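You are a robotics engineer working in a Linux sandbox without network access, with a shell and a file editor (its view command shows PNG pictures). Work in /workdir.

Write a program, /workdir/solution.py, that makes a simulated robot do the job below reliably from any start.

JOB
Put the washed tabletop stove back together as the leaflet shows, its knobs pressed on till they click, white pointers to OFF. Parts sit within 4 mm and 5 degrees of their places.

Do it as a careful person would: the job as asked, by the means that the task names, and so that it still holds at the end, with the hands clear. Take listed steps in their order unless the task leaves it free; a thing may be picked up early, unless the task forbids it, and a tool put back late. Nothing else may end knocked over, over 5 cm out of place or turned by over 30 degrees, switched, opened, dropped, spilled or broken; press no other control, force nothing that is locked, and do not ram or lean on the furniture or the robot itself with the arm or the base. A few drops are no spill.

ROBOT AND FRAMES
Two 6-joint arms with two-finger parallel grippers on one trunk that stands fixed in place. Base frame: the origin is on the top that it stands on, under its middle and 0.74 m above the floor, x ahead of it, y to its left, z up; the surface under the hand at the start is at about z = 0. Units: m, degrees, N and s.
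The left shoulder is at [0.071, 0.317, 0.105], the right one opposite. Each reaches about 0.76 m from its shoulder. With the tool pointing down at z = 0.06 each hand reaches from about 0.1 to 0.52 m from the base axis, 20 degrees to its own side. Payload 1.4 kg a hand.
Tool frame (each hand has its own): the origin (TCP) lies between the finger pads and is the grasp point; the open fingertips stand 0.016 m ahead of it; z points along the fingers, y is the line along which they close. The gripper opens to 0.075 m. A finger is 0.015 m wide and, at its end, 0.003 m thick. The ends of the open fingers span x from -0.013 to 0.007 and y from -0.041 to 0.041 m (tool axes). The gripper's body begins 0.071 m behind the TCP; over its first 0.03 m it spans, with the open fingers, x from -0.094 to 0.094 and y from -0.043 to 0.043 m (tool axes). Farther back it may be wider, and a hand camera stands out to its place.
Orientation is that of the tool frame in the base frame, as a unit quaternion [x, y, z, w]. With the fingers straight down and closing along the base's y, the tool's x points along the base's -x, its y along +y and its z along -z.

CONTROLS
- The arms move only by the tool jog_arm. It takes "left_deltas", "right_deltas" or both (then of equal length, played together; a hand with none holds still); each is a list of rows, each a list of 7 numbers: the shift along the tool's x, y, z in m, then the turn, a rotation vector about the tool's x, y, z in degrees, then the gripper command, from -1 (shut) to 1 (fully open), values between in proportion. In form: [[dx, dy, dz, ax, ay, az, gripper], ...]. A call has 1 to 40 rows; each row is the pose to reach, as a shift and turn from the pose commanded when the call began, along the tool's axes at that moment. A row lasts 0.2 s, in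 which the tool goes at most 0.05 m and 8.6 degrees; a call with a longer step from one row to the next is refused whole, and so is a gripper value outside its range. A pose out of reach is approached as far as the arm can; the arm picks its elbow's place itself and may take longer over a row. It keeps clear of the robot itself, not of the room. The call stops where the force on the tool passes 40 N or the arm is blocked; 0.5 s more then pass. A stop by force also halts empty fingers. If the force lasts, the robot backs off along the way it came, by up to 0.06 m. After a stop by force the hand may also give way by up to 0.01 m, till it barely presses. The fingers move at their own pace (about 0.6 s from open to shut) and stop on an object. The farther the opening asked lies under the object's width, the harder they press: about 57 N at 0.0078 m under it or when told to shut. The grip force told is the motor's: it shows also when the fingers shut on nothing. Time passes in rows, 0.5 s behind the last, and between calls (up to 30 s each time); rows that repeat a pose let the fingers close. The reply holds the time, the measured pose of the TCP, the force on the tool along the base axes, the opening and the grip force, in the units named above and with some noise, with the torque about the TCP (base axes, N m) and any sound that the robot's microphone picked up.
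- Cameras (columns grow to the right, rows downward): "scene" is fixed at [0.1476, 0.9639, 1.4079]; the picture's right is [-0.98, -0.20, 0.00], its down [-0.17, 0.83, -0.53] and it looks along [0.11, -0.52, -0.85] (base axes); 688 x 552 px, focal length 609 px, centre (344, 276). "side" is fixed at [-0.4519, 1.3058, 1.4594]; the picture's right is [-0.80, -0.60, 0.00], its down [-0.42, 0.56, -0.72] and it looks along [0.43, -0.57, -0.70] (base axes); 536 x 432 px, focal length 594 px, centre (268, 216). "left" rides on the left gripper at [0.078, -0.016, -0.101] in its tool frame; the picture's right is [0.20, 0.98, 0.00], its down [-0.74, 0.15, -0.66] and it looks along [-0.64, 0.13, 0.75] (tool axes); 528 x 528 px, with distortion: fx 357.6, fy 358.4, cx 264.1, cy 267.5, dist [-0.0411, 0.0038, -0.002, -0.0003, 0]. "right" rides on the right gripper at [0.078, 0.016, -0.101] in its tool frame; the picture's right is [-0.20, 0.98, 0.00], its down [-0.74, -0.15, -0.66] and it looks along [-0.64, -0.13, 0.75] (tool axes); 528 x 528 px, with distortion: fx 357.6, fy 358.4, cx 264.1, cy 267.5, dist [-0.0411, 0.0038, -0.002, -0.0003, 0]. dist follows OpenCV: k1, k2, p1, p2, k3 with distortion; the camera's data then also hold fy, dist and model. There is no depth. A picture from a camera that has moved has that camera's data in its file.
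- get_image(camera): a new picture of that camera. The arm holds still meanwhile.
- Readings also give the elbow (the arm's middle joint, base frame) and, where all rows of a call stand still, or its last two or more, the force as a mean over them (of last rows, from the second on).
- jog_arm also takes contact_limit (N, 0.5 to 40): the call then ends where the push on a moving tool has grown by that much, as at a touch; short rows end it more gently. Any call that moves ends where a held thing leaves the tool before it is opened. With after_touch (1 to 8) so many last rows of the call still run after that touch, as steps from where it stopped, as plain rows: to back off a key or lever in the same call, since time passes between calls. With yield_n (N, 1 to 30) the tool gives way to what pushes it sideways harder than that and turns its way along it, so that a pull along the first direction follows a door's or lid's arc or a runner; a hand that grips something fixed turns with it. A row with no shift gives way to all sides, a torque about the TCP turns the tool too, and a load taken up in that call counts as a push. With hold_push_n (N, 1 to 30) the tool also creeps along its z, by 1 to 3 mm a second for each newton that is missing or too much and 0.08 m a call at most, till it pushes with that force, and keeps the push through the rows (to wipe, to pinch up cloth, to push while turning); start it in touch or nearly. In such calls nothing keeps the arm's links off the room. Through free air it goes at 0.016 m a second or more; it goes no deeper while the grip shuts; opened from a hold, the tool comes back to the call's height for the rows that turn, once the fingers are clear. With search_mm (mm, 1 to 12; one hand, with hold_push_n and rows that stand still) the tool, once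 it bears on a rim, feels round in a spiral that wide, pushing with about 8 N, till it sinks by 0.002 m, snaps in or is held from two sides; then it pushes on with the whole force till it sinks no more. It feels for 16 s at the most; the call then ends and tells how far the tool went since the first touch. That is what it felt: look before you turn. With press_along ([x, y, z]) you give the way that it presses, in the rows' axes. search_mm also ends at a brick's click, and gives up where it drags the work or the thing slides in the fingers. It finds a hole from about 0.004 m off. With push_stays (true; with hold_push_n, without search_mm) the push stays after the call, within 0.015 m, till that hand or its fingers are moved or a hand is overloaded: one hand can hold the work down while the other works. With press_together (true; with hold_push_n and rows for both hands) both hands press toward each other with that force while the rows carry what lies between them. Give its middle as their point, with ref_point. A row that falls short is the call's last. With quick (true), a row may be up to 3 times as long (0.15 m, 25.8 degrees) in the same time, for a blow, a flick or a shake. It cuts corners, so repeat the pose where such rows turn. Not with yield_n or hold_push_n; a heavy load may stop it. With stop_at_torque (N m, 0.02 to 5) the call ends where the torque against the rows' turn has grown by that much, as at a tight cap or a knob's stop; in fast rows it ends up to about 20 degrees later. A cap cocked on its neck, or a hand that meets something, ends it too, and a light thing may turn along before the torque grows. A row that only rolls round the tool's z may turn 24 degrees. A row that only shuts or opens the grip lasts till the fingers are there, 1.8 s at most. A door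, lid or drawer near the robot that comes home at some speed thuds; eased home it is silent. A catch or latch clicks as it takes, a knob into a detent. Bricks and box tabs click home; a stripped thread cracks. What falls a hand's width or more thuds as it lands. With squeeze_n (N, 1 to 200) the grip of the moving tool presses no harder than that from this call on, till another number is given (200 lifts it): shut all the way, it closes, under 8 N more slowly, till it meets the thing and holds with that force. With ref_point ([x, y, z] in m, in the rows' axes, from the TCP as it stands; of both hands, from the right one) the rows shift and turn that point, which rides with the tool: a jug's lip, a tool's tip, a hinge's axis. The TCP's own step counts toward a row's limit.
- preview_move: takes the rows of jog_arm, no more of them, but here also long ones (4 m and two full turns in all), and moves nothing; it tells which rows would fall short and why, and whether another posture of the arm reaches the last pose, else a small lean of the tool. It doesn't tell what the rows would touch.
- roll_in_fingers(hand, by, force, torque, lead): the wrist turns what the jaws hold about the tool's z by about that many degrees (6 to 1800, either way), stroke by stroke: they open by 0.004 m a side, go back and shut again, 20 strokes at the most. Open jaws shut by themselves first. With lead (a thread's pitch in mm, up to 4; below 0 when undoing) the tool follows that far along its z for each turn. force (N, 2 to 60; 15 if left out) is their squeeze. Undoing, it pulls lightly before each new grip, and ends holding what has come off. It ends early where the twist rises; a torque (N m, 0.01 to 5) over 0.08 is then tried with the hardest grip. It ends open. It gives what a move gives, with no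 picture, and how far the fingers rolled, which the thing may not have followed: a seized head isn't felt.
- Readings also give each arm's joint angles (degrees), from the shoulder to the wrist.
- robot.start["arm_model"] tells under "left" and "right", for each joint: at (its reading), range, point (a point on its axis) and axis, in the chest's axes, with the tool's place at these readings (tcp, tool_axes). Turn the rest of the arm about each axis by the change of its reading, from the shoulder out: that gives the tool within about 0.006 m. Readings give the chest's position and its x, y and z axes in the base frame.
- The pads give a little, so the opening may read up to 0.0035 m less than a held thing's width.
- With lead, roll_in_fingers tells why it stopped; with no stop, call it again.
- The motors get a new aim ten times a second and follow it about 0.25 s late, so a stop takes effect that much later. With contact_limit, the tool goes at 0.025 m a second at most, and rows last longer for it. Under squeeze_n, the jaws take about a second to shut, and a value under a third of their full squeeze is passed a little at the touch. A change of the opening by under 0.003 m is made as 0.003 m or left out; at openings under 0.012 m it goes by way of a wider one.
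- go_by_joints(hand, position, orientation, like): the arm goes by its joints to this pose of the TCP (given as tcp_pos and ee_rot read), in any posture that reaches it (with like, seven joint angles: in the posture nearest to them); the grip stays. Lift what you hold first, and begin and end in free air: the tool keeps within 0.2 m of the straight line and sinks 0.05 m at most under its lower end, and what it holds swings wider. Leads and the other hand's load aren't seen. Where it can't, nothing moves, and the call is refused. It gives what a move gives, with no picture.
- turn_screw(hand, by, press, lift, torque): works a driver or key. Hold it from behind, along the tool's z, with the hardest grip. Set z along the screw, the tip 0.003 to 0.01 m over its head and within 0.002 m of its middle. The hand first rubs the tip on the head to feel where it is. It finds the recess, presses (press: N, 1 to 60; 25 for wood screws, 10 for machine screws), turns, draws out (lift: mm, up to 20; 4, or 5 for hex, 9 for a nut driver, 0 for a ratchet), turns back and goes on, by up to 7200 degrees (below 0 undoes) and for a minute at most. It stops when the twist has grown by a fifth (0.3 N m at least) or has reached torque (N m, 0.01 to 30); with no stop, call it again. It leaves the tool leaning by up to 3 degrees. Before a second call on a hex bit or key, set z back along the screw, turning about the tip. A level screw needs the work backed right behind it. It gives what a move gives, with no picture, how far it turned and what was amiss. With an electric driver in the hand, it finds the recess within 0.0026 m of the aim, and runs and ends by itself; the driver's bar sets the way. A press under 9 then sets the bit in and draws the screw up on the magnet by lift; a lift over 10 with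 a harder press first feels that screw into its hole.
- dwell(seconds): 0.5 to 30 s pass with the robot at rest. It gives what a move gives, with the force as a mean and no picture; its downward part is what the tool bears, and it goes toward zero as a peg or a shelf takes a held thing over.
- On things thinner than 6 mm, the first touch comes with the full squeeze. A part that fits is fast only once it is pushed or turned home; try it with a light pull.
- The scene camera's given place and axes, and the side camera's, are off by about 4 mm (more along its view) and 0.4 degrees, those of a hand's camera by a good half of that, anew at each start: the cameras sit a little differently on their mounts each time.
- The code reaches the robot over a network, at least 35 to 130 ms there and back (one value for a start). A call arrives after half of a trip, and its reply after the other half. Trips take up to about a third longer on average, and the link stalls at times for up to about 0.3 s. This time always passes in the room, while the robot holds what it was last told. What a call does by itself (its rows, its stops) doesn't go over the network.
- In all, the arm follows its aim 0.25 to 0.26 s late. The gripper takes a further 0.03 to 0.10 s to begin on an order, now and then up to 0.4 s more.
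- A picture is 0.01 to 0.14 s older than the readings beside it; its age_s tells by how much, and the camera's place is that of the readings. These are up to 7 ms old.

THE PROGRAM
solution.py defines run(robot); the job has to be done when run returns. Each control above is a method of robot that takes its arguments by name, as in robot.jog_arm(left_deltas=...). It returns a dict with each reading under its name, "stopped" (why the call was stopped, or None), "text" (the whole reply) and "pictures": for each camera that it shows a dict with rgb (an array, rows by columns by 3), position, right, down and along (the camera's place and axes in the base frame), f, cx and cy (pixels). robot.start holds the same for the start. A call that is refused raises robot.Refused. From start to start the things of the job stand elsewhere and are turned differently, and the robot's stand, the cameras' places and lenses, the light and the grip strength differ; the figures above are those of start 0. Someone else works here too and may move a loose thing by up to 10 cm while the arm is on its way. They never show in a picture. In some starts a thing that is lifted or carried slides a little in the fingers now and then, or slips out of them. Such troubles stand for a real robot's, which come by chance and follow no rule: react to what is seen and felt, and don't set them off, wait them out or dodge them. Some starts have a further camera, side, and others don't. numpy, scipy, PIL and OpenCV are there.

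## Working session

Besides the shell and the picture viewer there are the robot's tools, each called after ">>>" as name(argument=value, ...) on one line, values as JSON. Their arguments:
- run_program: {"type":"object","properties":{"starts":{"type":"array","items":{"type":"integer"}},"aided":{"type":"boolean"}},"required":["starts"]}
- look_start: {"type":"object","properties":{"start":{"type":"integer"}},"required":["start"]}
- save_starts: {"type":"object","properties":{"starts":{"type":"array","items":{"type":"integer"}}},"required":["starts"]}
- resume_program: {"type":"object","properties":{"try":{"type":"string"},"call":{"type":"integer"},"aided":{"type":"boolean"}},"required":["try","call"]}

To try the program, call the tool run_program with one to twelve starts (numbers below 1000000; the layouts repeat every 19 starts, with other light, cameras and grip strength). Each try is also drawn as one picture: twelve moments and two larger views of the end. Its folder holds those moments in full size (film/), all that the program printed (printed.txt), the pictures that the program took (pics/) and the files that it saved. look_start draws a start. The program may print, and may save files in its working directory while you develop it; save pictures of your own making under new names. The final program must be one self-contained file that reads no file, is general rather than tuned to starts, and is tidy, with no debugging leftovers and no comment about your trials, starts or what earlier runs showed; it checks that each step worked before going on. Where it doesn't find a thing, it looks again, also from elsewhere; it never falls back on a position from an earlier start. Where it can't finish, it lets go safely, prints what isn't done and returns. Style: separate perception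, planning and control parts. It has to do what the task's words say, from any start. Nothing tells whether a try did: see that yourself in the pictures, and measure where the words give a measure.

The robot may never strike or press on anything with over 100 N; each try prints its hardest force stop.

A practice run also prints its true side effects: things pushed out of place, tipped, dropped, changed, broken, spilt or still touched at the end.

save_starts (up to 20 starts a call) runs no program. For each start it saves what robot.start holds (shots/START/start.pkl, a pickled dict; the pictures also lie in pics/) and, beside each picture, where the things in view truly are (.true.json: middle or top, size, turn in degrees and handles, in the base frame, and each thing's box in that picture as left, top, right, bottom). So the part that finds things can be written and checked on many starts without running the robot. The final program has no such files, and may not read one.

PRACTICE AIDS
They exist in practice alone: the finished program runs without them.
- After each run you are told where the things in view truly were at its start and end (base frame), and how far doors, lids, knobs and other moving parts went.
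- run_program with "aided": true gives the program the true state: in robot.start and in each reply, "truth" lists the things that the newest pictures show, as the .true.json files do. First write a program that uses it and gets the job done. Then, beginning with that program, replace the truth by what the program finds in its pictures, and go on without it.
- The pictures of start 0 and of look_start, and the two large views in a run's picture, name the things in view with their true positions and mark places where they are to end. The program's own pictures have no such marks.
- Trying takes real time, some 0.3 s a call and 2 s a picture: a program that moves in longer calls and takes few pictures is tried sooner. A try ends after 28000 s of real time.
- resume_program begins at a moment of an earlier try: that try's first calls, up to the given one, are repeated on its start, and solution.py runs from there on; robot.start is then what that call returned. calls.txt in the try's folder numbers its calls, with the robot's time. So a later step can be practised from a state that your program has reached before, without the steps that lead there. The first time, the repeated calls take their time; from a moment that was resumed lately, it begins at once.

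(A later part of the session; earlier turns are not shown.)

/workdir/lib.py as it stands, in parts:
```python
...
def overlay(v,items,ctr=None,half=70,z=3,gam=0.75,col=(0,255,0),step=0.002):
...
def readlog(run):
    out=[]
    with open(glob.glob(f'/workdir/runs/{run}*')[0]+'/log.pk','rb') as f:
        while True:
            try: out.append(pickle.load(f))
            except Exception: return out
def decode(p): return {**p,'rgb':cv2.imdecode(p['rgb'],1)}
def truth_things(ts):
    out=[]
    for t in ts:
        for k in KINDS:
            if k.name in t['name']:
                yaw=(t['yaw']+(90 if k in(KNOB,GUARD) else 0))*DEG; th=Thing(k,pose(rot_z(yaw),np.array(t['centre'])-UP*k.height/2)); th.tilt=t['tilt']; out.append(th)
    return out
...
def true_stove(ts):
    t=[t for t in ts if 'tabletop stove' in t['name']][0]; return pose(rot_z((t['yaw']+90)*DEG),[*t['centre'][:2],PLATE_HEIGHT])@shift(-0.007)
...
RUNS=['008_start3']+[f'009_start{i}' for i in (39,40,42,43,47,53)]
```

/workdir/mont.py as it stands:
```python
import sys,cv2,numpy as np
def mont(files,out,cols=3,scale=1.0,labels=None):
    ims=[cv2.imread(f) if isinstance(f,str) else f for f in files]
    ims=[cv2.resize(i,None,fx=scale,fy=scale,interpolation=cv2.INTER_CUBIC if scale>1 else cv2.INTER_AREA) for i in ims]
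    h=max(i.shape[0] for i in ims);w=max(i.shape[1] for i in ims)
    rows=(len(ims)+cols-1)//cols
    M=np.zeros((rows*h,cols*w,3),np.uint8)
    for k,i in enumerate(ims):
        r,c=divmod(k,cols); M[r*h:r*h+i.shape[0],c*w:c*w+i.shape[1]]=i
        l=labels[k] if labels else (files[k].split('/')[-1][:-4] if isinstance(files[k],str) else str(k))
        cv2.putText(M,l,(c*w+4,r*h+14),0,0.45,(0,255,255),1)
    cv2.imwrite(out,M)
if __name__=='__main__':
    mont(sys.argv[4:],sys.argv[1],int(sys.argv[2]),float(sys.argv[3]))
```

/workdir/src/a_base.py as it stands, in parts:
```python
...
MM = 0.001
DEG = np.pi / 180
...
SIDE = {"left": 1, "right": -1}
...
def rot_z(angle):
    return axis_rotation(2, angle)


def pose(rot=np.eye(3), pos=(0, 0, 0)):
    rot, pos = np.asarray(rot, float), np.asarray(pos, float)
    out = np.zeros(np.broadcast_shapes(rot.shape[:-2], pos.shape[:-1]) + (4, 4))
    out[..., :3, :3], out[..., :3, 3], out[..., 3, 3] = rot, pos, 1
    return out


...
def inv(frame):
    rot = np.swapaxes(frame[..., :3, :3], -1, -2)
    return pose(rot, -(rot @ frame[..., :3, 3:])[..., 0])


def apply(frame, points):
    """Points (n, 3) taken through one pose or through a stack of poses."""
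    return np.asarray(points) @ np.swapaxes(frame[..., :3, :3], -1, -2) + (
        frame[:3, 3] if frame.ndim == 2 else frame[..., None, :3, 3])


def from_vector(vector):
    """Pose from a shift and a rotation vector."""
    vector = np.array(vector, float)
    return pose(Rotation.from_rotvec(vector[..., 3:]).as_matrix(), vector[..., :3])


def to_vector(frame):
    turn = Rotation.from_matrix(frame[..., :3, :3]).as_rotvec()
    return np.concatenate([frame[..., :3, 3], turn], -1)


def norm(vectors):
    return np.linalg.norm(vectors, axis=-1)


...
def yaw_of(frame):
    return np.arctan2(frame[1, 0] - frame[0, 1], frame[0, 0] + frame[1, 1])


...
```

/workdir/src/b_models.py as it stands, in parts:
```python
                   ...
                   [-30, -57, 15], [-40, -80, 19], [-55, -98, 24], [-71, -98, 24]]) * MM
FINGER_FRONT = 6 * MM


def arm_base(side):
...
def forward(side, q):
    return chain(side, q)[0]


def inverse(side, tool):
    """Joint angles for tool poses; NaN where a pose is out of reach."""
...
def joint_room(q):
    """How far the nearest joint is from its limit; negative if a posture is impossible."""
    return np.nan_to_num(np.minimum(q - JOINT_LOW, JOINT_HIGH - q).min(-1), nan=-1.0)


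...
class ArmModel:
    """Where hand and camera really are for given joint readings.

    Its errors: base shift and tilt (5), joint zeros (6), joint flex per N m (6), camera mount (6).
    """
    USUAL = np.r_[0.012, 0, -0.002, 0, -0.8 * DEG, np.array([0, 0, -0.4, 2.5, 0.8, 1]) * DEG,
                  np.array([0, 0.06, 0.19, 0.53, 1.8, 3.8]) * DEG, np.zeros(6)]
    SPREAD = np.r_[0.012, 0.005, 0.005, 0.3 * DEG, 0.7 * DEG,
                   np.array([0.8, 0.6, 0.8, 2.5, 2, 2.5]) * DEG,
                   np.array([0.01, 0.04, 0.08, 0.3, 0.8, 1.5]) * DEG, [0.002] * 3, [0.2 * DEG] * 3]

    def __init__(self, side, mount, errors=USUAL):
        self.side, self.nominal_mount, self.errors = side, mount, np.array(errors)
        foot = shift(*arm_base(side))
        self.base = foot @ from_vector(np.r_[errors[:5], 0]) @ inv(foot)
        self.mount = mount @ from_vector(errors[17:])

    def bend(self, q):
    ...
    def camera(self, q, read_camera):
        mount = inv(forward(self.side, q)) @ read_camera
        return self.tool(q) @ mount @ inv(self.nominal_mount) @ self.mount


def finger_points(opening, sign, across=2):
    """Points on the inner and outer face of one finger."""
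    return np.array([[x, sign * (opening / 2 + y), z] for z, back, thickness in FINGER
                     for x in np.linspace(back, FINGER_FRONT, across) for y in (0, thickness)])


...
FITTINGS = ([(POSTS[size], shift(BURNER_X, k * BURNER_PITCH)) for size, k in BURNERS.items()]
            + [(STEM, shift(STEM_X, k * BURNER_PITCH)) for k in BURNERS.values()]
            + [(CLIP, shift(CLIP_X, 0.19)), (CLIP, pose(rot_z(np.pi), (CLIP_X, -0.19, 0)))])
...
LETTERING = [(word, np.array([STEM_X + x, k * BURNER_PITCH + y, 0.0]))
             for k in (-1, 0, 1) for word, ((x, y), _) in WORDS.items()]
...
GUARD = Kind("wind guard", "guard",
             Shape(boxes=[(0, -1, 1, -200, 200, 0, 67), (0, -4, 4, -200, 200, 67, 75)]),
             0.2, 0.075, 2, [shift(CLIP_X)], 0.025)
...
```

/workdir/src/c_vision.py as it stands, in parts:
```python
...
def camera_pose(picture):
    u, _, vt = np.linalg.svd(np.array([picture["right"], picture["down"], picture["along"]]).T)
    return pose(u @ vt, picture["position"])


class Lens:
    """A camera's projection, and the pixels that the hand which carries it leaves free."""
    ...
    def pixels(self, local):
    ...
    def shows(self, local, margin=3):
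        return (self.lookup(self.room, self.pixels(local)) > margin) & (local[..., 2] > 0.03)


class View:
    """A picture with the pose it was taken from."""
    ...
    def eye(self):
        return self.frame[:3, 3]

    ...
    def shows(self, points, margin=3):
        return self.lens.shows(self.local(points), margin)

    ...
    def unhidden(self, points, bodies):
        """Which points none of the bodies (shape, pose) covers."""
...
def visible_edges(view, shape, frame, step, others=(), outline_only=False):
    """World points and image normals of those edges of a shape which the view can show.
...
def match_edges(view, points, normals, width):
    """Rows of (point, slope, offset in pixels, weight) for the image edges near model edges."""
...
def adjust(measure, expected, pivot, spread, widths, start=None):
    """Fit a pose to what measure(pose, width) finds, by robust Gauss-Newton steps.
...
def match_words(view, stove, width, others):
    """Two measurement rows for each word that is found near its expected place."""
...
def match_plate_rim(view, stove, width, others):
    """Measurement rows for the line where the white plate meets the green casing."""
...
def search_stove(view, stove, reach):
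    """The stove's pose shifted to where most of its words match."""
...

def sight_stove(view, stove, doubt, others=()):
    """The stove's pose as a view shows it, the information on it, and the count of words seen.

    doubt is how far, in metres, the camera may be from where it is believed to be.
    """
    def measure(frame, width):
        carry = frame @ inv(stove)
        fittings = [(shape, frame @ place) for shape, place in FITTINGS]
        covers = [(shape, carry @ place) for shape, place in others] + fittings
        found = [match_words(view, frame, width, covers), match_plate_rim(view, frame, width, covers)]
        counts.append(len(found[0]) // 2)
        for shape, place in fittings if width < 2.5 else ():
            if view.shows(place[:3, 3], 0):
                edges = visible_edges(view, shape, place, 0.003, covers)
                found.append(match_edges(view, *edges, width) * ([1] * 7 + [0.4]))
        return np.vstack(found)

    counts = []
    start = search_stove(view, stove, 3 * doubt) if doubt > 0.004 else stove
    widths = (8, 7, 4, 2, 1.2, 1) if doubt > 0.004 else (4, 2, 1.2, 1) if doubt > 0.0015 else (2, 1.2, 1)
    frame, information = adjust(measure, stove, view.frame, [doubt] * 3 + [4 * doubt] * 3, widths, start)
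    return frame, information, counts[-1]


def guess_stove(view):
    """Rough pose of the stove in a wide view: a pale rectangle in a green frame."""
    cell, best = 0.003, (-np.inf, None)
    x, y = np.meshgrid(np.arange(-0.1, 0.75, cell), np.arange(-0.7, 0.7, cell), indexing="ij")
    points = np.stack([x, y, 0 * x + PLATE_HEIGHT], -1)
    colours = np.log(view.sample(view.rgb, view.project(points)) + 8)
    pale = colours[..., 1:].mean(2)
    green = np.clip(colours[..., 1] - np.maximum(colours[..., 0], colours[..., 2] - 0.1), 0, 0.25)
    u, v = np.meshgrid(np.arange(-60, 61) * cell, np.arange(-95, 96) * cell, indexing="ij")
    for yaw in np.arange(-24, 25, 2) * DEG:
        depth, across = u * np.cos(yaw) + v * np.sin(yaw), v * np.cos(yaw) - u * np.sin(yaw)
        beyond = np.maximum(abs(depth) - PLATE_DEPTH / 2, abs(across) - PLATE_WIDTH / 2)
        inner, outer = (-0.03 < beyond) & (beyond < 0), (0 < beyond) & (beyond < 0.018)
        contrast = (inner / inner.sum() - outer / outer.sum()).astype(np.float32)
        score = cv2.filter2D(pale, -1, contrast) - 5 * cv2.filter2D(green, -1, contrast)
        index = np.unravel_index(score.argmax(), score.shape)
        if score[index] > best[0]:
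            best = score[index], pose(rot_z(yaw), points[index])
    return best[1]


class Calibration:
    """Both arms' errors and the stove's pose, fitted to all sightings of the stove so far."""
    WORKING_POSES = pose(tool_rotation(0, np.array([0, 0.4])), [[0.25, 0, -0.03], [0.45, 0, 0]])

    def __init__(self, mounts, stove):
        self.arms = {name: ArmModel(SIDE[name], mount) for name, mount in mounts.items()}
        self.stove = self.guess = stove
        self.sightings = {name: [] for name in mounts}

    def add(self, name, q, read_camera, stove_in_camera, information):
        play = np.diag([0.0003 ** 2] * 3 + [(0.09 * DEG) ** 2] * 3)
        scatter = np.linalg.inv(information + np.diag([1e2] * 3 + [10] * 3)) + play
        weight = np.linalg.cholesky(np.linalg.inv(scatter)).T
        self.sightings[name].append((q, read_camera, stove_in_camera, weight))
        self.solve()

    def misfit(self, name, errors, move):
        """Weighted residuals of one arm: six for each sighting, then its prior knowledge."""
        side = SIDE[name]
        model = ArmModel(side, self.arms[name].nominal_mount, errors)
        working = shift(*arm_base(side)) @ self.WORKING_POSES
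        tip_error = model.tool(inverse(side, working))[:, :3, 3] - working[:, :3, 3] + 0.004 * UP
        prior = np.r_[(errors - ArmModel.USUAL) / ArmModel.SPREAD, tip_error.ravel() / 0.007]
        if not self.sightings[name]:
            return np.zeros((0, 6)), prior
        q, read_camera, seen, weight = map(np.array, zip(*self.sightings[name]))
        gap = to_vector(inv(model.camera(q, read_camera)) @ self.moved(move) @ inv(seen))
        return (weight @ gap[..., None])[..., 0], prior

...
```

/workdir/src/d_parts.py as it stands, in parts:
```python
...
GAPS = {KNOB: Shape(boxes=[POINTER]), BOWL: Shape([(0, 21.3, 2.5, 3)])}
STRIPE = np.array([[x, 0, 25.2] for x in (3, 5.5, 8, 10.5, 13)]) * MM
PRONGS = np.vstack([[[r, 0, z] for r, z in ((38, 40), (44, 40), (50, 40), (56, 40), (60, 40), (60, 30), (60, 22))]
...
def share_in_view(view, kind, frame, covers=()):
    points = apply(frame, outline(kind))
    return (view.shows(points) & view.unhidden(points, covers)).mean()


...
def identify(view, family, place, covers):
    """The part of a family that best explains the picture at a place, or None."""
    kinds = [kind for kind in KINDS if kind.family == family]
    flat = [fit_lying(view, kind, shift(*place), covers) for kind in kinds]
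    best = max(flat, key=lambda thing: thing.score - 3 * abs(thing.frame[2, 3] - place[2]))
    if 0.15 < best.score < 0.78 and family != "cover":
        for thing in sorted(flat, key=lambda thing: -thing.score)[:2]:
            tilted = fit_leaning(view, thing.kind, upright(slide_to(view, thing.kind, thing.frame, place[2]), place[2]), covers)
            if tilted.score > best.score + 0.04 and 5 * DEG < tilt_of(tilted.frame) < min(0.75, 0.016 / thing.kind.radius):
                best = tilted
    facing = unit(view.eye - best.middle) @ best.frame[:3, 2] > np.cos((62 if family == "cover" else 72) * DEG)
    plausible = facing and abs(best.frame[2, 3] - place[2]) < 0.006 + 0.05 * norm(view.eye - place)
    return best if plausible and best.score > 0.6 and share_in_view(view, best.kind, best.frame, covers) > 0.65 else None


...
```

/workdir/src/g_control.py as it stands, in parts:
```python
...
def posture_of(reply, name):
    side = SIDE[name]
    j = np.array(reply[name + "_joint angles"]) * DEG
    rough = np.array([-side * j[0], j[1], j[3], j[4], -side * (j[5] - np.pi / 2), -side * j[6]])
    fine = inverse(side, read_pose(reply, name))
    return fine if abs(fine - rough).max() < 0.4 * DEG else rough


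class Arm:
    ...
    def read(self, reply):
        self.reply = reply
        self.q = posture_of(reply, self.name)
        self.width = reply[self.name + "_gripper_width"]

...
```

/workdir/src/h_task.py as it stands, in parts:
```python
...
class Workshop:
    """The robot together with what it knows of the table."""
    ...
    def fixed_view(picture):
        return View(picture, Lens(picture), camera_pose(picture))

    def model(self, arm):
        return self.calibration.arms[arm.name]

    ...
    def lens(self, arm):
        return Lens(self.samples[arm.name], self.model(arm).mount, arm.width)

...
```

View /workdir/v/a.png

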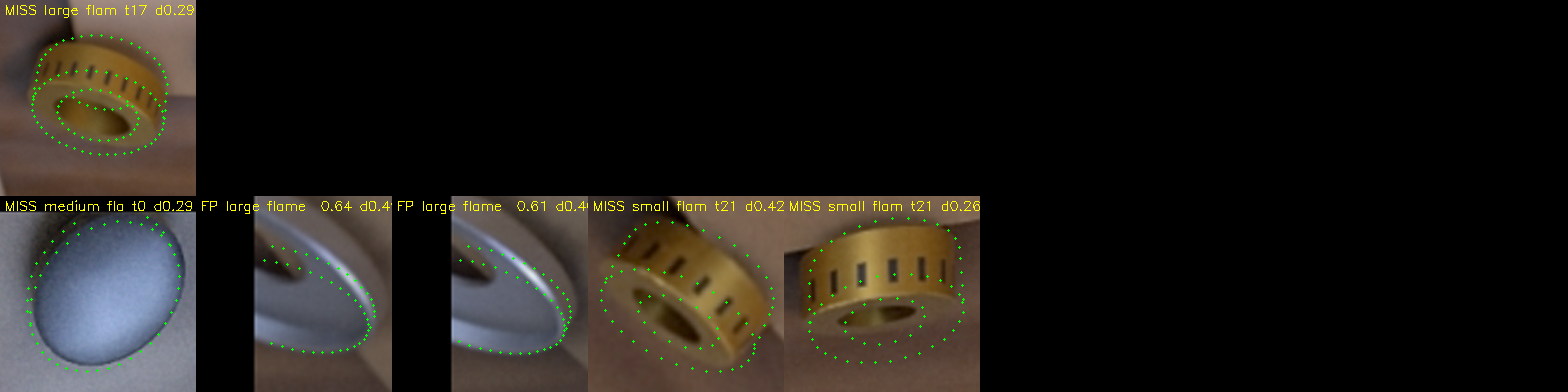

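```bash
cd /workdir && export OMP_NUM_THREADS=1 && python3 - <<'E'
p='/workdir/src/d_parts.py'; s=open(p).read()
s=s.replace('''np.cos((62 if family == "cover" else 72) * DEG)''','''np.cos(MOST_OBLIQUE[family] * DEG)''')
s=s.replace('''STRIPE = np''','''MOST_OBLIQUE = {"bowl": 76, "ring": 85, "cover": 62, "support": 72, "knob": 80}
STRIPE = np''')
open(p,'w').write(s)
E
cat > t.py <<'E'
from lib import *
ims=[];R=[]
for run in RUNS:
    L=readlog(run); cal=[e[2] for e in L if e[0]=='note' and e[1]=='cal'][0]
    for h in SIDE:
        P=[decode(e[2]['pictures'][h]) for e in L if e[0]=='get_image' and e[1]['camera']==h][:8]
        G=np.sort(np.array([p['rgb'].mean(2) for p in P]),0)[-3:].mean(0).astype(np.float32)
        m=ArmModel(SIDE[h],cal['mounts'][h],cal['errors'][h]); lens=Lens(P[0])
        for sg in (1,-1):
            tip=np.array([[0,sg*0.0375,0.016]]); px=lens.pixels(apply(inv(m.mount),tip))[0]
            z=4; x0,y0=px-[20,12]; A=np.array([[z,0,-x0*z],[0,z,-y0*z]])
            im=cv2.cvtColor(cv2.warpAffine(np.clip(G*1.3,0,255).astype('u1'),A,(160,200),flags=cv2.INTER_CUBIC),cv2.COLOR_GRAY2BGR)
            for M,c in((m.mount,(0,255,0)),(m.nominal_mount,(0,0,255))):
                for p in lens.pixels(apply(inv(M),finger_points(0.075,sg)))@A[:,:2].T+A[:,2]: cv2.circle(im,tuple(np.round(p).astype(int)),2,c,-1)
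            ims.append(im)
        print(run,h,(cal['errors'][h][17:20]*1e3),cal['errors'][h][20:]/DEG)
mont(ims,'v/a.png',8,1.0)
E
python3 t.py
```

```text
008_start3 left [-1.82  2.2  -1.06] [0.18 0.5  0.48]
008_start3 right [ 0.53  1.18 -0.42] [0.1  0.19 0.12]
009_start39 left [ 1.12  1.31 -4.33] [-0.08  0.02 -0.03]
009_start39 right [-1.56 -0.59 -0.77] [-0.08  0.21  0.22]
009_start40 left [ 0.77 -1.73 -2.96] [0.1  0.05 0.02]
009_start40 right [-0.41 -0.06  2.12] [0.14 0.   0.02]
009_start42 left [ 0.06 -1.77  3.89] [0.11 0.1  0.09]
009_start42 right [-2.93  0.41 -2.75] [-0.05  0.19  0.24]
009_start43 left [0.3  0.5  0.91] [0.09 0.24 0.2 ]
009_start43 right [1.65 2.28 5.21] [-0.19  0.15  0.1 ]
009_start47 left [ 0.89  1.26 -4.54] [-0.01  0.15  0.09]
009_start47 right [-2.83 -2.03  4.32] [ 0.07 -0.04  0.03]
009_start53 left [-1.32  0.43 -0.54] [-0.14 -0.05 -0.03]
009_start53 right [-0.67 -1.16  0.79] [-0.04 -0.03 -0.04]
```

View /workdir/v/a.png

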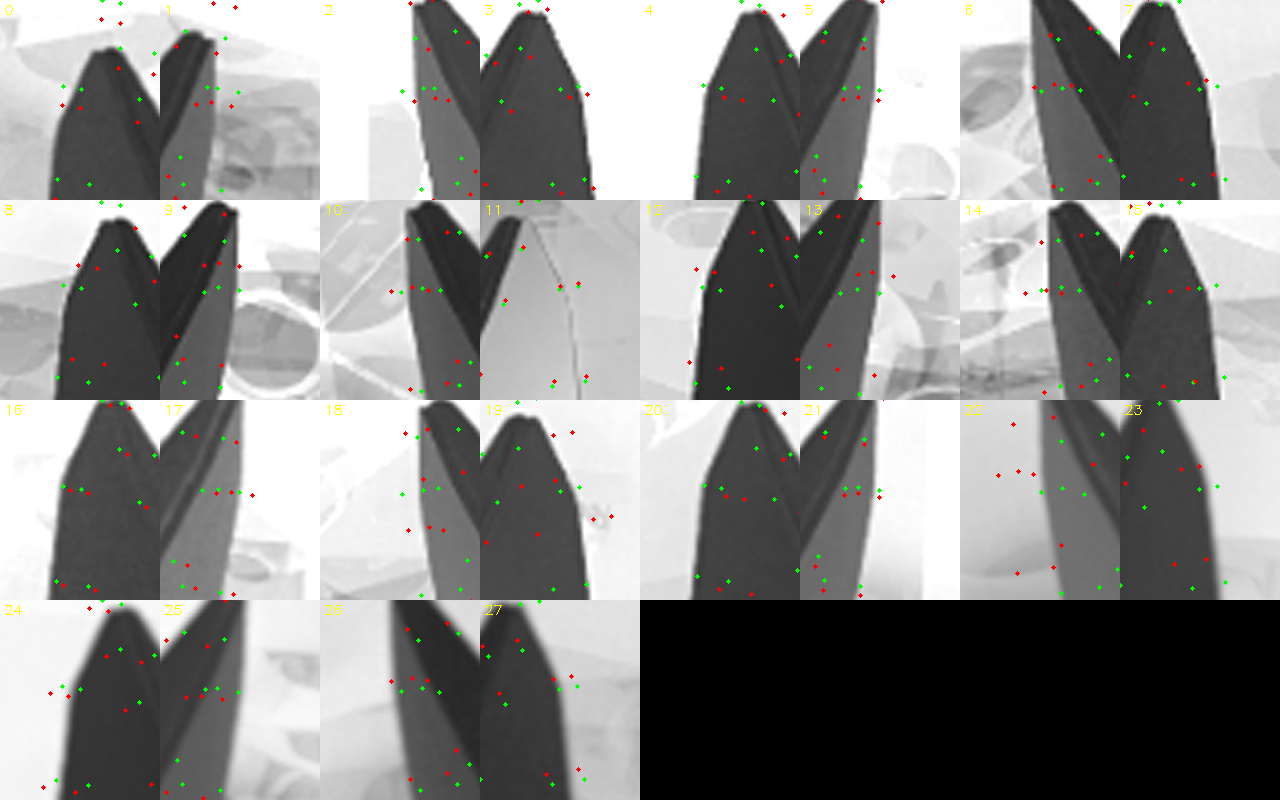

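```bash
cd /workdir && export OMP_NUM_THREADS=1 && python3 - <<'E'
p='/workdir/src/c_vision.py'; s=open(p).read()
s=s.replace('''class Calibration:
    """Both arms' errors and the stove's pose, fitted to all sightings of the stove so far."""
''','''def fingertip(view, expected):
    """The pixel of a fingertip's end if it stands out against a bright ground, else NaN."""
    u, v = np.round(expected).astype(int) - 24
    patch = view.rgb[v:v + 48, u:u + 48].mean(2)
    low, high = np.percentile(patch, 3), np.percentile(patch, 70)
    darkness = np.clip((high - patch) / max(high - low, 1), 0, 1)
    _, labels = cv2.connectedComponents((darkness > 0.55).astype(np.uint8))
    finger = (labels == np.bincount(labels[-1], minlength=2)[1:].argmax() + 1) & (labels > 0)
    top = (finger.sum(1) >= 2).argmax()
    if high < 1.8 * low + 10 or not 4 <= top < 40 or finger[top + 4].sum() > 16:
        return np.full(2, np.nan)
    column = np.nonzero(finger[top:top + 4])[1].mean()
    cut = darkness[top - 3:top + 4, max(0, round(column) - 1):round(column) + 2].mean(1)
    return np.array([u + column, v + top + 3.5 - (cut / cut[-1]).clip(0, 1).sum()])


class Calibration:
    """Both arms' errors and the stove's pose, fitted to all sightings of stove and fingertips."""
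''')
s=s.replace('''        self.sightings = {name: [] for name in mounts}
''','''        self.sightings = {name: [] for name in mounts}
        self.tips = {name: [] for name in mounts}
        self.lenses = {}

    def add_fingertips(self, name, view):
        """Note where a view has the ends of the fully open fingers."""
        self.lenses[name] = view.lens
        expected = view.lens.pixels(apply(inv(self.arms[name].nominal_mount), FINGERTIPS))
        found = np.array([fingertip(view, pixel) for pixel in expected])
        self.tips[name] += [(k, pixel) for k, pixel in enumerate(found) if np.isfinite(pixel).all()]

    def tip_misfit(self, name, mount):
        gaps = []
        for k, point in enumerate(FINGERTIPS):
            pixels = [pixel for finger, pixel in self.tips[name] if finger == k]
            if len(pixels) >= 2:
                middle = np.median(pixels, 0)
                scatter = 0.7 + np.median(norm(pixels - middle))
                gaps += list((self.lenses[name].pixels(apply(inv(mount), point)) - middle) / scatter)
        return gaps
''')
s=s.replace('''tip_error.ravel() / 0.007]''','''tip_error.ravel() / 0.007,
                      self.tip_misfit(name, model.mount)]''')
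open(p,'w').write(s)
p='/workdir/src/b_models.py'; s=open(p).read()
s=s.replace('''FINGER_FRONT = 6 * MM
''','''FINGER_FRONT = 6 * MM
FINGERTIPS = np.array([[6, 38.5, 16], [6, -38.5, 16]]) * MM
''')
open(p,'w').write(s)
E
cat > t.py <<'E'
from lib import *
from scipy.optimize import least_squares
D=[]
for run in RUNS:
    L=readlog(run); cal=[e[2] for e in L if e[0]=='note' and e[1]=='cal'][0]
    C=Calibration(cal['mounts'],cal['stove'])
    for h in SIDE:
        P=[decode(e[2]['pictures'][h]) for e in L if e[0]=='get_image' and e[1]['camera']==h][:8]
        m=ArmModel(SIDE[h],cal['mounts'][h],cal['errors'][h]); lens=Lens(P[0])
        for p in P: C.add_fingertips(h,View(p,lens,np.eye(4)))
        out=[]
        for k in (0,1):
            px=np.array([p for f,p in C.tips[h] if f==k]); med=np.median(px,0); D.append((h,k,lens,m,med)); out+=[len(px),np.median(norm(px-med)).round(2),med-lens.pixels(apply(inv(m.mount),FINGERTIPS[k]))]
        print(run,h,*out)
for which in ('mount','nominal_mount'):
  f=lambda x: np.concatenate([lens.pixels(apply(inv(getattr(m,which)),np.array([x[0],(1-2*k)*x[1]+x[3]*SIDE[h]*(1-2*k)*0+x[3]*SIDE[h],16+x[2]])*MM))-med for h,k,lens,m,med in D]+[x[2:3]/0.5])
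  r=least_squares(f,[6,38.5,0,0],loss='soft_l1'); print(r.x,np.median(abs(r.fun)))
E
python3 t.py
```

```text
008_start3 left 5 13.18 [-0.72  4.75] 5 8.29 [-16.47   5.39]
008_start3 right 5 0.08 [6.36 1.09] 4 0.05 [0.36 2.12]
009_start39 left 5 0.17 [1.25 1.64] 4 0.03 [-3.96  0.72]
009_start39 right 6 0.06 [ 0.54 -0.97] 5 0.03 [-3.47 -0.16]
009_start40 left 8 0.04 [1.6  3.71] 5 0.02 [-3.57  1.93]
009_start40 right 6 0.14 [4.59 2.53] 5 0.7 [-5.16  3.43]
009_start42 left 5 0.55 [ 1.45 -2.  ] 3 0.06 [-3.1 -2. ]
009_start42 right 5 0.87 [4.69 1.24] 6 12.0 [-3.42 -1.73]
009_start43 left 4 0.02 [ 0.16 -0.81] 4 0.03 [-2.33 -2.14]
009_start43 right 6 0.19 [7.98 2.66] 4 0.06 [-1.2   3.85]
009_start47 left 7 0.06 [ 0.58 -0.47] 5 0.03 [-4.21 -0.81]
009_start47 right 3 0.02 [ 2.89 -3.88] 8 0.13 [-3.81 -2.61]
009_start53 left 7 0.1 [2.89 1.28] 4 0.15 [-1.48 -0.76]
009_start53 right 5 0.15 [ 0.29 -2.11] 6 0.12 [-5.67  0.01]
[ 5.61 39.69  0.2  -0.2 ] 1.5955471153906728
[ 5.78 39.5   0.01 -0.85] 1.9569500398710886
```

```bash
cd /workdir && export OMP_NUM_THREADS=1 && python3 - <<'E'
p='/workdir/src/c_vision.py'; s=open(p).read()
a=s.index('    def tip_misfit'); b=s.index('    def add(self, name, q')
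s=s[:a]+'''    def tip_misfit(self, name, mount):
        gaps = []
        for k, point in enumerate(FINGERTIPS):
            pixels = np.array([pixel for finger, pixel in self.tips[name] if finger == k]).reshape(-1, 2)
            agree = (norm(pixels[:, None] - pixels) < 1).sum(1)
            if agree.max(initial=0) >= 2:
                gap = self.lenses[name].pixels(apply(inv(mount), point)) - pixels[agree.argmax()]
                gaps += list(gap / 0.8)
        return gaps

'''+s[b:]
open(p,'w').write(s)
p='/workdir/src/b_models.py'; s=open(p).read()
s=s.replace("[[6, 38.5, 16], [6, -38.5, 16]]","[[5.7, 39.6, 16], [5.7, -39.6, 16]]")
s=s.replace("[0.002] * 3, [0.2 * DEG] * 3]","0.002, 0.002, 0.0035, [0.2 * DEG] * 3]")
open(p,'w').write(s)
E
cat > t.py <<'E'
from lib import *
for run in RUNS:
    L=readlog(run); cal=[e[2] for e in L if e[0]=='note' and e[1]=='cal'][0]
    C=Calibration(cal['mounts'],cal['stove']); cnt={h:0 for h in SIDE}; V=[]; ts={}
    for e in L:
        if e[0] in('jog_arm','go_by_joints'): last=e[2]
        if e[0] in('get_image','start'):
            for t in e[2].get('truth',[]): ts[t['name'],tuple(t['centre'])]=t
        if e[0]=='get_image':
            h=e[1]['camera']; p=decode(e[2]['pictures'][h]); q=posture_of(last,h); m=ArmModel(SIDE[h],cal['mounts'][h],cal['errors'][h]); v=View(p,Lens(p,m.mount),m.camera(q,camera_pose(p)))
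            if cnt[h]<8:
                cnt[h]+=1; seen,inf,n=sight_stove(v,cal['stove'],0.002); C.add_fingertips(h,v)
                if n>=3: C.add(h,q,camera_pose(p),inv(v.frame)@seen,inf)
            else: V.append((h,q,p,v))
    print(run,'stove',(C.stove-true_stove(list(ts.values())))[:2,3]*1e3,round((yaw_of(C.stove)-yaw_of(true_stove(list(ts.values()))))/DEG,2))
    th=truth_things(list(ts.values()))
    for h in SIDE:
        m=C.arms[h]; g,pr=C.misfit(h,m.errors,to_vector(inv(C.guess)@C.stove)[[0,1,5]]); dz=[]
        for hh,q,p,v in V:
            if hh!=h: continue
            f2=m.camera(q,camera_pose(p))
            for t in th:
                if t.kind is GUARD or t.tilt or norm(t.middle-v.eye)>0.28 or share_in_view(v,t.kind,t.frame)<0.8: continue
                f=identify(v,t.kind.family,np.r_[t.frame[:2,3],0.007],[])
                if f: dz.append([(f.frame-t.frame)[2,3],(f2@inv(v.frame)@f.frame-t.frame)[2,3]])
        print('  ',h,'mount',m.errors[17:20]*1e3,'tips',np.array(C.tip_misfit(h,m.mount)),'chi',(g**2).sum(1).mean().round(1),'dz old/new',np.sqrt(np.mean(np.square(dz),0))*1e3 if dz else '')
E
python3 t.py
```

```text
008_start3 stove [8.56 3.28] -2.33
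   left mount [ 0.42 -1.8   1.12] tips [ 0.3  -0.5  -0.23 -0.3 ] chi 56.5 dz old/new [5.03 5.26]
   right mount [-0.48  0.82 -0.  ] tips [-1.25  0.24 -1.5  -0.43] chi 3.3 dz old/new [0.6  0.63]
009_start39 stove [ 3.66 -0.27] -0.65
   left mount [ 1.42  1.17 -4.34] tips [ 0.75 -0.43  0.42  0.34] chi 3.5 dz old/new [0.87 0.9 ]
   right mount [-0.9   0.06 -1.25] tips [ 1.02 -0.31  0.65  0.34] chi 3.2 dz old/new [0.85 0.82]
009_start40 stove [ 1.44 -1.09] -0.61
   left mount [ 0.92 -2.56 -2.61] tips [ 0.61 -0.91 -0.12  0.12] chi 3.5 dz old/new [1.02 1.  ]
   right mount [-0.79 -1.22  2.89] tips [ 0.01 -0.17  3.92  0.08] chi 1.7 dz old/new 
009_start42 stove [ 5.27 -0.03] 0.26
   left mount [ 0.19 -0.77  3.51] tips [ 0.52  0.19  0.01 -0.15] chi 5.7 dz old/new [2.8  1.53]
   right mount [-3.16 -0.35 -2.11] tips [-1.54  0.6   1.43 -0.36] chi 4.2 dz old/new [0.92 0.84]
009_start43 stove [1.23 0.88] -0.52
   left mount [0.46 1.41 0.03] tips [ 1.53 -0.28 -0.47  0.35] chi 2.3 dz old/new [1.08 0.96]
   right mount [0.45 1.17 6.28] tips [-1.95  0.49  0.27 -0.32] chi 5.1 dz old/new [0.71 1.32]
009_start47 stove [ 2.81 -1.42] -0.02
   left mount [ 1.47  1.76 -5.02] tips [0.73 0.11 0.78 0.04] chi 3.2 dz old/new [1.28 1.27]
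   right mount [-2.64 -0.69  3.75] tips [-1.03  0.85  1.73  0.33] chi 7.4 dz old/new [1.24 1.18]
009_start53 stove [ 1.32 -0.89] 0.16
   left mount [-1.78  0.61 -0.69] tips [-0.06 -0.46 -0.57  0.44] chi 3.3 dz old/new [1.32 1.26]
   right mount [ 0.42 -0.58  0.59] tips [ 0.56  0.56  1.96 -0.14] chi 3.8 dz old/new [2.24 2.17]
```

```bash
cd /workdir && export OMP_NUM_THREADS=1 && cat > t.py <<'E'
from lib import *
run='008_start3'
L=readlog(run); cal=[e[2] for e in L if e[0]=='note' and e[1]=='cal'][0]
C=Calibration(cal['mounts'],cal['stove']); cnt={h:0 for h in SIDE}; ims=[]
for e in L:
    if e[0] in('jog_arm','go_by_joints'): last=e[2]
    if e[0]=='get_image':
        h=e[1]['camera']; p=decode(e[2]['pictures'][h]); q=posture_of(last,h); m=ArmModel(SIDE[h],cal['mounts'][h],cal['errors'][h]); v=View(p,Lens(p,m.mount),m.camera(q,camera_pose(p)))
        if cnt[h]<8:
            cnt[h]+=1; seen,inf,n=sight_stove(v,cal['stove'],0.005); C.add_fingertips(h,v)
            if n>=3: C.add(h,q,camera_pose(p),inv(v.frame)@seen,inf)
            if h=='left': print(n,q/DEG,p['age_s'] if 'age_s' in p else '',to_vector(inv(forward(1,q)@cal['mounts'][h])@camera_pose(p))*1e3); ims.append(overlay(v,[(s,seen@f) for s,f in FITTINGS],z=0.75))
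g,pr=C.misfit('left',C.arms['left'].errors,to_vector(inv(C.guess)@C.stove)[[0,1,5]]); print(g); print(pr)
mont(ims,'v/a.png',4,1.0)
E
python3 t.py
```

```text
3 [-73.41  26.26  58.37  72.77 -17.77 -42.62] 0.045 [-0.17 -0.01 -0.27  2.02  0.9   0.73]
8 [-51.74  18.48  67.01  81.96  15.59  55.7 ] 0.037 [-0.18  0.09  0.01  1.16  2.84  1.32]
2 [-64.2   -5.59  94.72  54.95  -0.35  -6.  ] 0.019 [-0.12  0.1  -0.39  0.6   0.56 -0.28]
3 [-71.51  14.32  85.35  52.13 -22.71 -43.94] 0.044 [-0.18 -0.28 -0.41 -0.13  0.42  0.14]
1 [-74.52  39.47  34.98  82.29 -18.12 -44.35] 0.033 [-0.07  0.02 -0.4   0.36 -1.29 -0.77]
3 [-61.09  12.26  75.69  73.3   -6.64 -24.78] 0.037 [-0.    0.12 -0.07 -1.51  0.78 -1.27]
1 [-59.61  30.22  48.7   83.87  11.83  35.27] 0.043 [ 0.02 -0.23  0.05  0.24  2.36  1.02]
3 [-75.09  34.57  53.72  83.93 -32.58 -84.68] 0.021 [-0.1  -0.19 -0.51 -0.15  0.17 -0.78]
[[ -8.04  -3.82   7.51   4.59   4.76   6.6 ]
 [ 10.84  -7.87 -20.01 -30.88 -33.07  17.43]
 [ -0.84   2.56  -2.62   2.17   2.73   0.74]
 [ -6.09   6.11  -7.69   3.29 -13.09   7.97]
 [  2.6   -1.13   2.89  -0.66   2.26  -4.18]]
[-1.15 -2.5   2.16  1.22 -0.86  2.26  2.77 -1.11 -0.86 -0.22  0.05  0.    2.47 -0.77  0.24 -0.26 -0.08  0.17 -0.95  0.3   0.97  1.85  1.5   0.05 -0.65  1.77 -0.23  0.23  0.79
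  0.43 -0.44 -0.02 -0.02]
```

View /workdir/v/a.png

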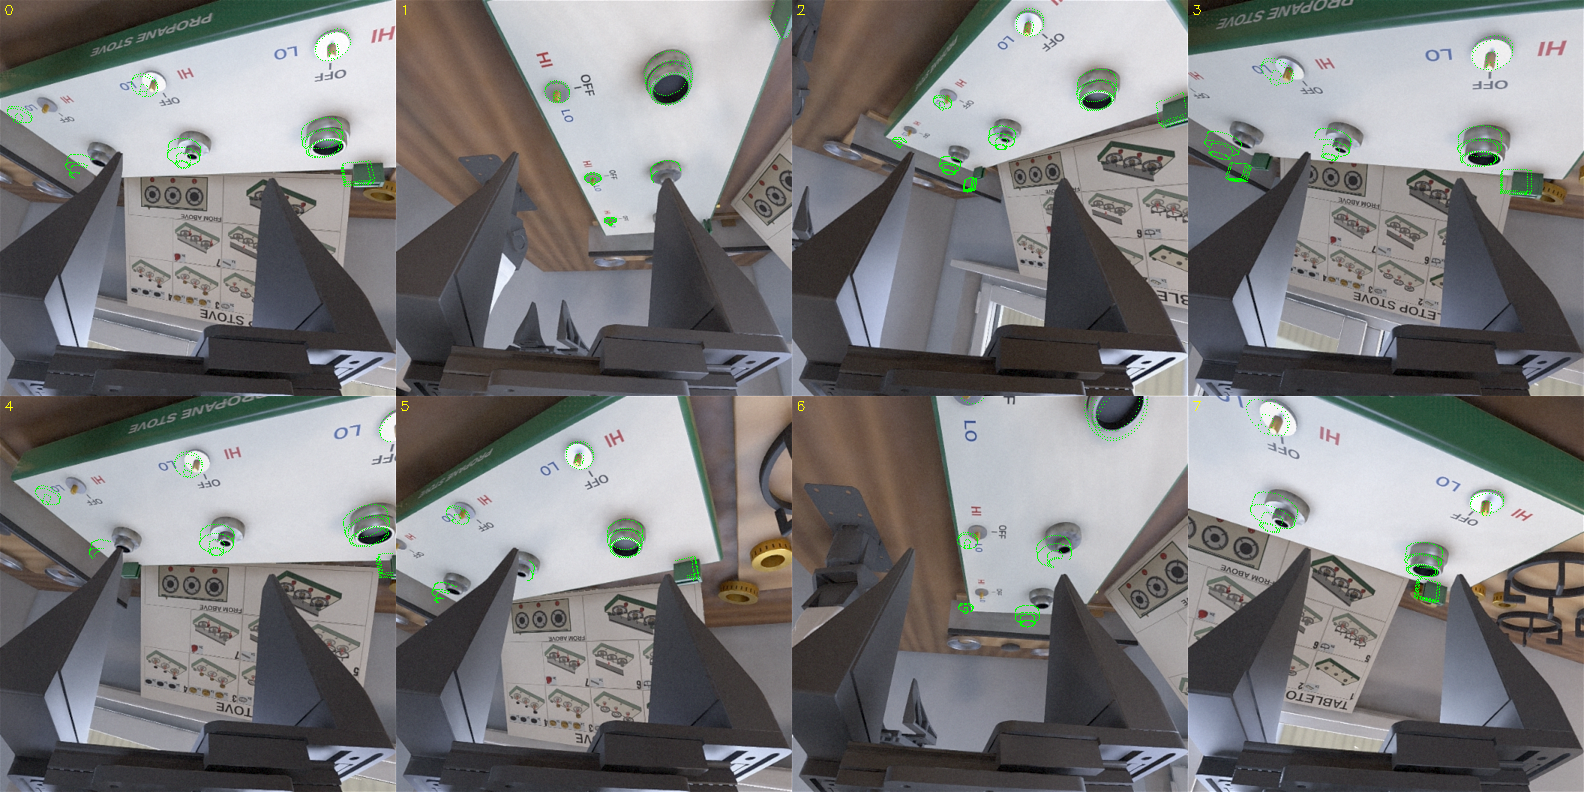

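```bash
cd /workdir && export OMP_NUM_THREADS=1 && python3 - <<'E'
p='/workdir/src/c_vision.py'; s=open(p).read()
a=s.index('def sight_stove'); b=s.index('def guess_stove')
s=s[:a]+'''def legible_words(view, stove, others):
    places = apply(stove, [place for _, place in LETTERING])
    rays = places - view.eye
    clear = view.shows(places, 20) & view.unhidden(places, others)
    return (clear & (-rays[:, 2] / norm(rays) ** 2 > 1.2)).sum()


def sight_stove(view, stove, doubt, others=()):
    """The stove's pose as a view shows it, the information on it, and the count of words seen.

    doubt is how far, in metres, the camera may be from where it is believed to be. The count
    is zero if too many of the words that should be legible weren't found.
    """
    def measure(frame, width):
        carry = frame @ inv(stove)
        fittings = [(shape, frame @ place) for shape, place in FITTINGS]
        covers = [(shape, carry @ place) for shape, place in others] + fittings
        found = [match_words(view, frame, width, covers)]
        counts.append(len(found[0]) // 2)
        if width < 9:
            found.append(match_plate_rim(view, frame, width, covers))
        for shape, place in fittings if width < 2.5 else ():
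            if view.shows(place[:3, 3], 0):
                edges = visible_edges(view, shape, place, 0.003, covers)
                found.append(match_edges(view, *edges, width) * ([1] * 7 + [0.4]))
        return np.vstack(found)

    counts, results = [], []
    if doubt > 0.004:
        start = search_stove(view, stove, 3 * doubt)
        searches = [(start, (8, 7, 4, 2, 1.2, 1)), (start, (18, 12, 12, 7, 4, 2, 1.2, 1))]
        searches += [(start @ pose(rot_z(turn * DEG)), (10, 10, 7, 4, 2, 1.2, 1)) for turn in (-5, 5)]
    else:
        searches = [(stove, (4, 2, 1.2, 1) if doubt > 0.0015 else (2, 1.2, 1))]
    for start, widths in searches:
        frame, information = adjust(measure, stove, view.frame, [doubt] * 3 + [4 * doubt] * 3, widths, start)
        missing = legible_words(view, frame, others) - counts[-1]
        results.append((frame, information, counts[-1] if missing <= counts[-1] // 4 else 0))
        if missing <= 0 and counts[-1] >= 5:
            break
    return max(results, key=lambda result: result[2])


'''+s[b:]
open(p,'w').write(s)
E
cat > t.py <<'E'
from lib import *
for run in RUNS[int(sys.argv[1])::2]:
    L=readlog(run); cal=[e[2] for e in L if e[0]=='note' and e[1]=='cal'][0]
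    S0=guess_stove(Workshop.fixed_view(decode(L[0][2]['pictures']['scene'])))
    C=Calibration(cal['mounts'],S0); cnt={h:0 for h in SIDE}; first={h:[] for h in SIDE}; seq={h:[] for h in SIDE}; t0=time.time()
    for e in L:
        if e[0] in('jog_arm','go_by_joints'): last=e[2]
        if e[0]=='get_image':
            h=e[1]['camera']
            if cnt[h]>=8: continue
            p=decode(e[2]['pictures'][h]); q=posture_of(last,h); cnt[h]+=1
            m=ArmModel(SIDE[h],cal['mounts'][h]); v=View(p,Lens(p,m.mount),m.camera(q,camera_pose(p))); first[h].append(int(sight_stove(v,S0,0.02)[2]))
            m=C.arms[h]; v=View(p,Lens(p,m.mount),m.camera(q,camera_pose(p))); k=len(C.sightings[h])
            seen,inf,n=sight_stove(v,C.stove,0.02 if k<2 else 0.008 if k<5 else 0.005); C.add_fingertips(h,v); seq[h].append(int(n))
            if n>=(5 if k<2 else 3): C.add(h,q,camera_pose(p),inv(v.frame)@seen,inf)
    for h in SIDE:
        g,pr=C.misfit(h,C.arms[h].errors,to_vector(inv(C.guess)@C.stove)[[0,1,5]]); print(run,h,first[h],seq[h],'chi',(g**2).sum(1).max().round(1),(pr**2).sum().round(1),round(time.time()-t0))
E
python3 t.py 0 > o1.txt & python3 t.py 1; wait; cat o1.txt
```

```text
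009_start39 left [9, 6, 8, 6, 6, 6, 8, 5] [9, 6, 8, 6, 6, 6, 8, 5] chi 6.4 13.4 6
009_start39 right [8, 5, 8, 6, 5, 7, 6, 7] [8, 5, 8, 6, 5, 7, 6, 7] chi 6.1 7.8 6
009_start42 left [7, 0, 5, 6, 6, 0, 6, 6] [7, 6, 5, 6, 6, 8, 6, 6] chi 8.7 20.2 6
009_start42 right [8, 8, 6, 8, 6, 6, 5, 6] [8, 8, 6, 8, 6, 6, 5, 6] chi 8.5 19.6 6
009_start47 left [9, 5, 6, 6, 8, 6, 6, 9] [9, 5, 6, 6, 8, 6, 6, 9] chi 7.9 11.8 6
009_start47 right [8, 6, 8, 5, 6, 6, 5, 5] [8, 6, 8, 5, 6, 6, 5, 5] chi 15.3 11.6 6
008_start3 left [9, 8, 0, 8, 7, 8, 6, 5] [9, 8, 7, 8, 7, 8, 6, 5] chi 6.3 14.4 6
008_start3 right [8, 5, 6, 5, 5, 6, 6, 6] [8, 5, 6, 5, 5, 6, 6, 6] chi 6.0 12.2 6
009_start40 left [9, 6, 5, 8, 6, 8, 6, 8] [9, 6, 5, 8, 6, 8, 6, 8] chi 6.9 5.9 6
009_start40 right [8, 8, 8, 7, 2, 2, 2, 2] [8, 8, 8, 7, 2, 2, 2, 2] chi 3.2 19.7 6
009_start43 left [8, 8, 8, 6, 6, 6, 7, 5] [8, 8, 8, 6, 6, 6, 7, 5] chi 5.8 8.9 6
009_start43 right [9, 8, 6, 5, 7, 9, 6, 6] [9, 8, 6, 5, 7, 9, 6, 6] chi 14.4 16.5 6
009_start53 left [8, 6, 6, 5, 9, 7, 6, 6] [8, 6, 6, 5, 9, 6, 6, 6] chi 8.8 5.7 6
009_start53 right [7, 6, 5, 6, 6, 6, 6, 5] [7, 6, 5, 6, 6, 6, 6, 5] chi 10.8 13.5 6
```

```bash
cd /workdir && export OMP_NUM_THREADS=1 && cat > t.py <<'E'
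from lib import *
L=readlog('009_start40'); n=0
for e in L:
    if e[0] in('jog_arm','go_by_joints'):
        n+=1
        if 18<n<32 and 'right_deltas' in e[1]: print(n,len(e[1]['right_deltas']),e[2]['right_joint angles'],e[2]['right_tcp_pos'],e[2]['text'][:260].replace('\n',' ') if n in(21,22,23) else '')
E
python3 t.py
```

```text
19 20 [83.3, -54.1, 0.0, 93.4, 88.0, 125.1, 71.2] [0.1319, -0.2154, 0.3344] 
20 29 [51.9, -64.6, 0.0, 93.7, 87.0, 101.8, 60.0] [0.093, -0.2526, 0.3342] 
21 29 [42.6, -64.7, 0.0, 92.5, 87.2, 95.9, 60.1] [0.0857, -0.2481, 0.3399] clock: 70.2 left_tcp_pos: [0.1078, 0.4814, 0.1988] left_ee_rot: [-0.6, 0.785, 0.095, 0.122] left_ft_force: [-0.7, -0.9, -2.2] left_wrist_torque: [0.03, 0.0, -0.05] left_gripper_width: 0.0749 left_grip_force: 0.0 left_joint angles: [-75.0, -22.1, 0.0, 104.6, 79
22 23 [36.0, -78.1, 0.0, 93.0, 87.2, 93.5, 69.8] [0.0425, -0.2746, 0.3458] clock: 71.7 left_tcp_pos: [0.1078, 0.4814, 0.1989] left_ee_rot: [-0.6, 0.785, 0.095, 0.122] left_ft_force: [-1.6, -0.8, -2.7] left_wrist_torque: [0.0, 0.03, -0.03] left_gripper_width: 0.0749 left_grip_force: 0.1 left_joint angles: [-75.0, -22.1, 0.0, 104.6, 79
23 28 [30.0, -81.5, 0.0, 93.0, 87.4, 90.3, 72.2] [0.0262, -0.2722, 0.3455] clock: 72.7 left_tcp_pos: [0.1078, 0.4815, 0.199] left_ee_rot: [-0.6, 0.785, 0.095, 0.122] left_ft_force: [0.0, -2.0, -2.3] left_wrist_torque: [0.05, 0.03, 0.01] left_gripper_width: 0.0749 left_grip_force: 0.1 left_joint angles: [-75.0, -22.0, 0.0, 104.6, 79.7
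24 30 [28.1, -87.2, 0.0, 95.4, 87.4, 89.5, 73.0] [0.0126, -0.276, 0.3326] 
25 33 [27.9, -87.2, 0.0, 95.5, 87.4, 89.3, 73.1] [0.0125, -0.2752, 0.3321] 
26 29 [27.5, -87.3, 0.0, 95.4, 87.5, 89.2, 73.4] [0.0117, -0.275, 0.3327] 
27 27 [27.4, -87.2, 0.0, 95.3, 87.5, 89.3, 73.4] [0.0119, -0.2749, 0.3327] 
28 30 [27.4, -87.2, 0.0, 95.0, 87.6, 89.2, 73.4] [0.0107, -0.2754, 0.334] 
29 33 [27.3, -87.2, 0.0, 95.0, 87.5, 88.9, 73.4] [0.01, -0.2747, 0.3342] 
30 27 [27.0, -87.2, 0.0, 94.8, 87.6, 88.6, 73.4] [0.009, -0.2741, 0.3345] 
31 31 [27.0, -87.2, 0.0, 94.8, 87.6, 88.6, 73.4] [0.0087, -0.2742, 0.3348] 
```

```bash
cd /workdir && export OMP_NUM_THREADS=1 && cat > t.py <<'E'
from lib import *
L=readlog('009_start40'); n=0; aim=None
for e in L:
    if e[0] in('jog_arm','go_by_joints'):
        n+=1
        if e[0]=='go_by_joints' and e[1]['hand']=='right': aim=pose(Rotation.from_quat(e[1]['orientation']).as_matrix(),e[1]['position'])
        if n<21 and 'right_deltas' in e[1]:
            R=np.array(e[1]['right_deltas']); P=aim@from_vector(R[:,:6]*([1]*3+[DEG]*3)); aim=P[-1]; Q=inverse(-1,P)
            print(n,len(R),'aim',Q[-1]/DEG,'got',posture_of(e[2],'right')/DEG,'room',(joint_room(Q).min()/DEG).round(1),'minq3',(Q[:,2].min()/DEG).round(1),[l for l in e[2]['text'].split('\n') if not l.startswith(('left_','right_','clock','chest'))],[k for k in e[2] if not k.startswith(('left_','right_'))] if n==2 else '')
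E
python3 t.py
```

```text
2 16 aim [-75. -22. 104.  80.  -0.  -0.] got [-74.85 -21.76 103.91  80.29   0.03  -0.07] room 2.0 minq3 74.1 ["right joints allow a turn about the tool's z of: [130.0, -130.0]"] ['stopped', 'text', 'clock', "right joints allow a turn about the tool's z of", 'chest position', 'chest axes', 'truth', 'pictures']
14 22 aim [62.98  1.26 77.8  81.91  6.2  22.87] got [62.5   0.69 78.46 81.82  5.91 22.47] room 6.1 minq3 77.8 ["right joints allow a turn about the tool's z of: [100.0, -150.0]"] 
15 10 aim [ 47.96 -30.92 119.44  56.95  -0.37  -1.4 ] got [ 48.01 -30.31 118.65  57.8   -0.07  -1.29] room 7.2 minq3 80.2 ["right joints allow a turn about the tool's z of: [130.0, -130.0]"] 
16 12 aim [ 25.46  -9.12  97.42  83.78 -16.45 -64.57] got [ 25.46  -9.48  97.9   83.57 -16.15 -64.47] room 4.2 minq3 97.4 ["right joints allow a turn about the tool's z of: [200.0, -50.0]"] 
17 20 aim [ 79.95 -17.84 102.46  81.13  30.88  63.21] got [ 79.45 -17.55 102.2   81.39  30.1   62.51] room 4.5 minq3 98.0 ["right joints allow a turn about the tool's z of: [50.0, -200.0]"] 
18 24 aim [75.42 26.89 67.71 81.47 33.31 82.6 ] got [ 82.1 -49.8  92.9  86.6  34.   71.6] room -76.6 minq3 67.7 ['right hand out of reach, approached as far as the arm can: row 10 (row 10: joint 4 at its end (1 is at the shoulder); short by 0.003 m and 0.0 degrees)', "right joints allow a turn about the tool's z of: [50.0, 0.0]"] 
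19 20 aim [ 70.62  -3.74 100.29  51.67  13.74  21.  ] got [ 83.3 -54.1  93.4  88.   35.1  71.2] room 2.0 minq3 81.2 ['right hand out of reach, approached as far as the arm can: row 1 (row 1: joint 4 at its end (1 is at the shoulder); short by 0.021 m and 3.0 degrees)', "right joints allow a turn about the tool's z of: [10.0, -20.0]"] 
20 29 aim [ 57.8   19.72  74.37  79.23  -8.64 -53.33] got [ 51.9 -64.6  93.7  87.   11.8  60. ] room -80.0 minq3 74.4 ['right hand out of reach, approached as far as the arm can: row 2 (row 2: joint 4 at its end (1 is at the shoulder); short by 0.026 m and 5.0 degrees)', "right joints allow a turn about the tool's z of: [10.0, -60.0]"] 
```

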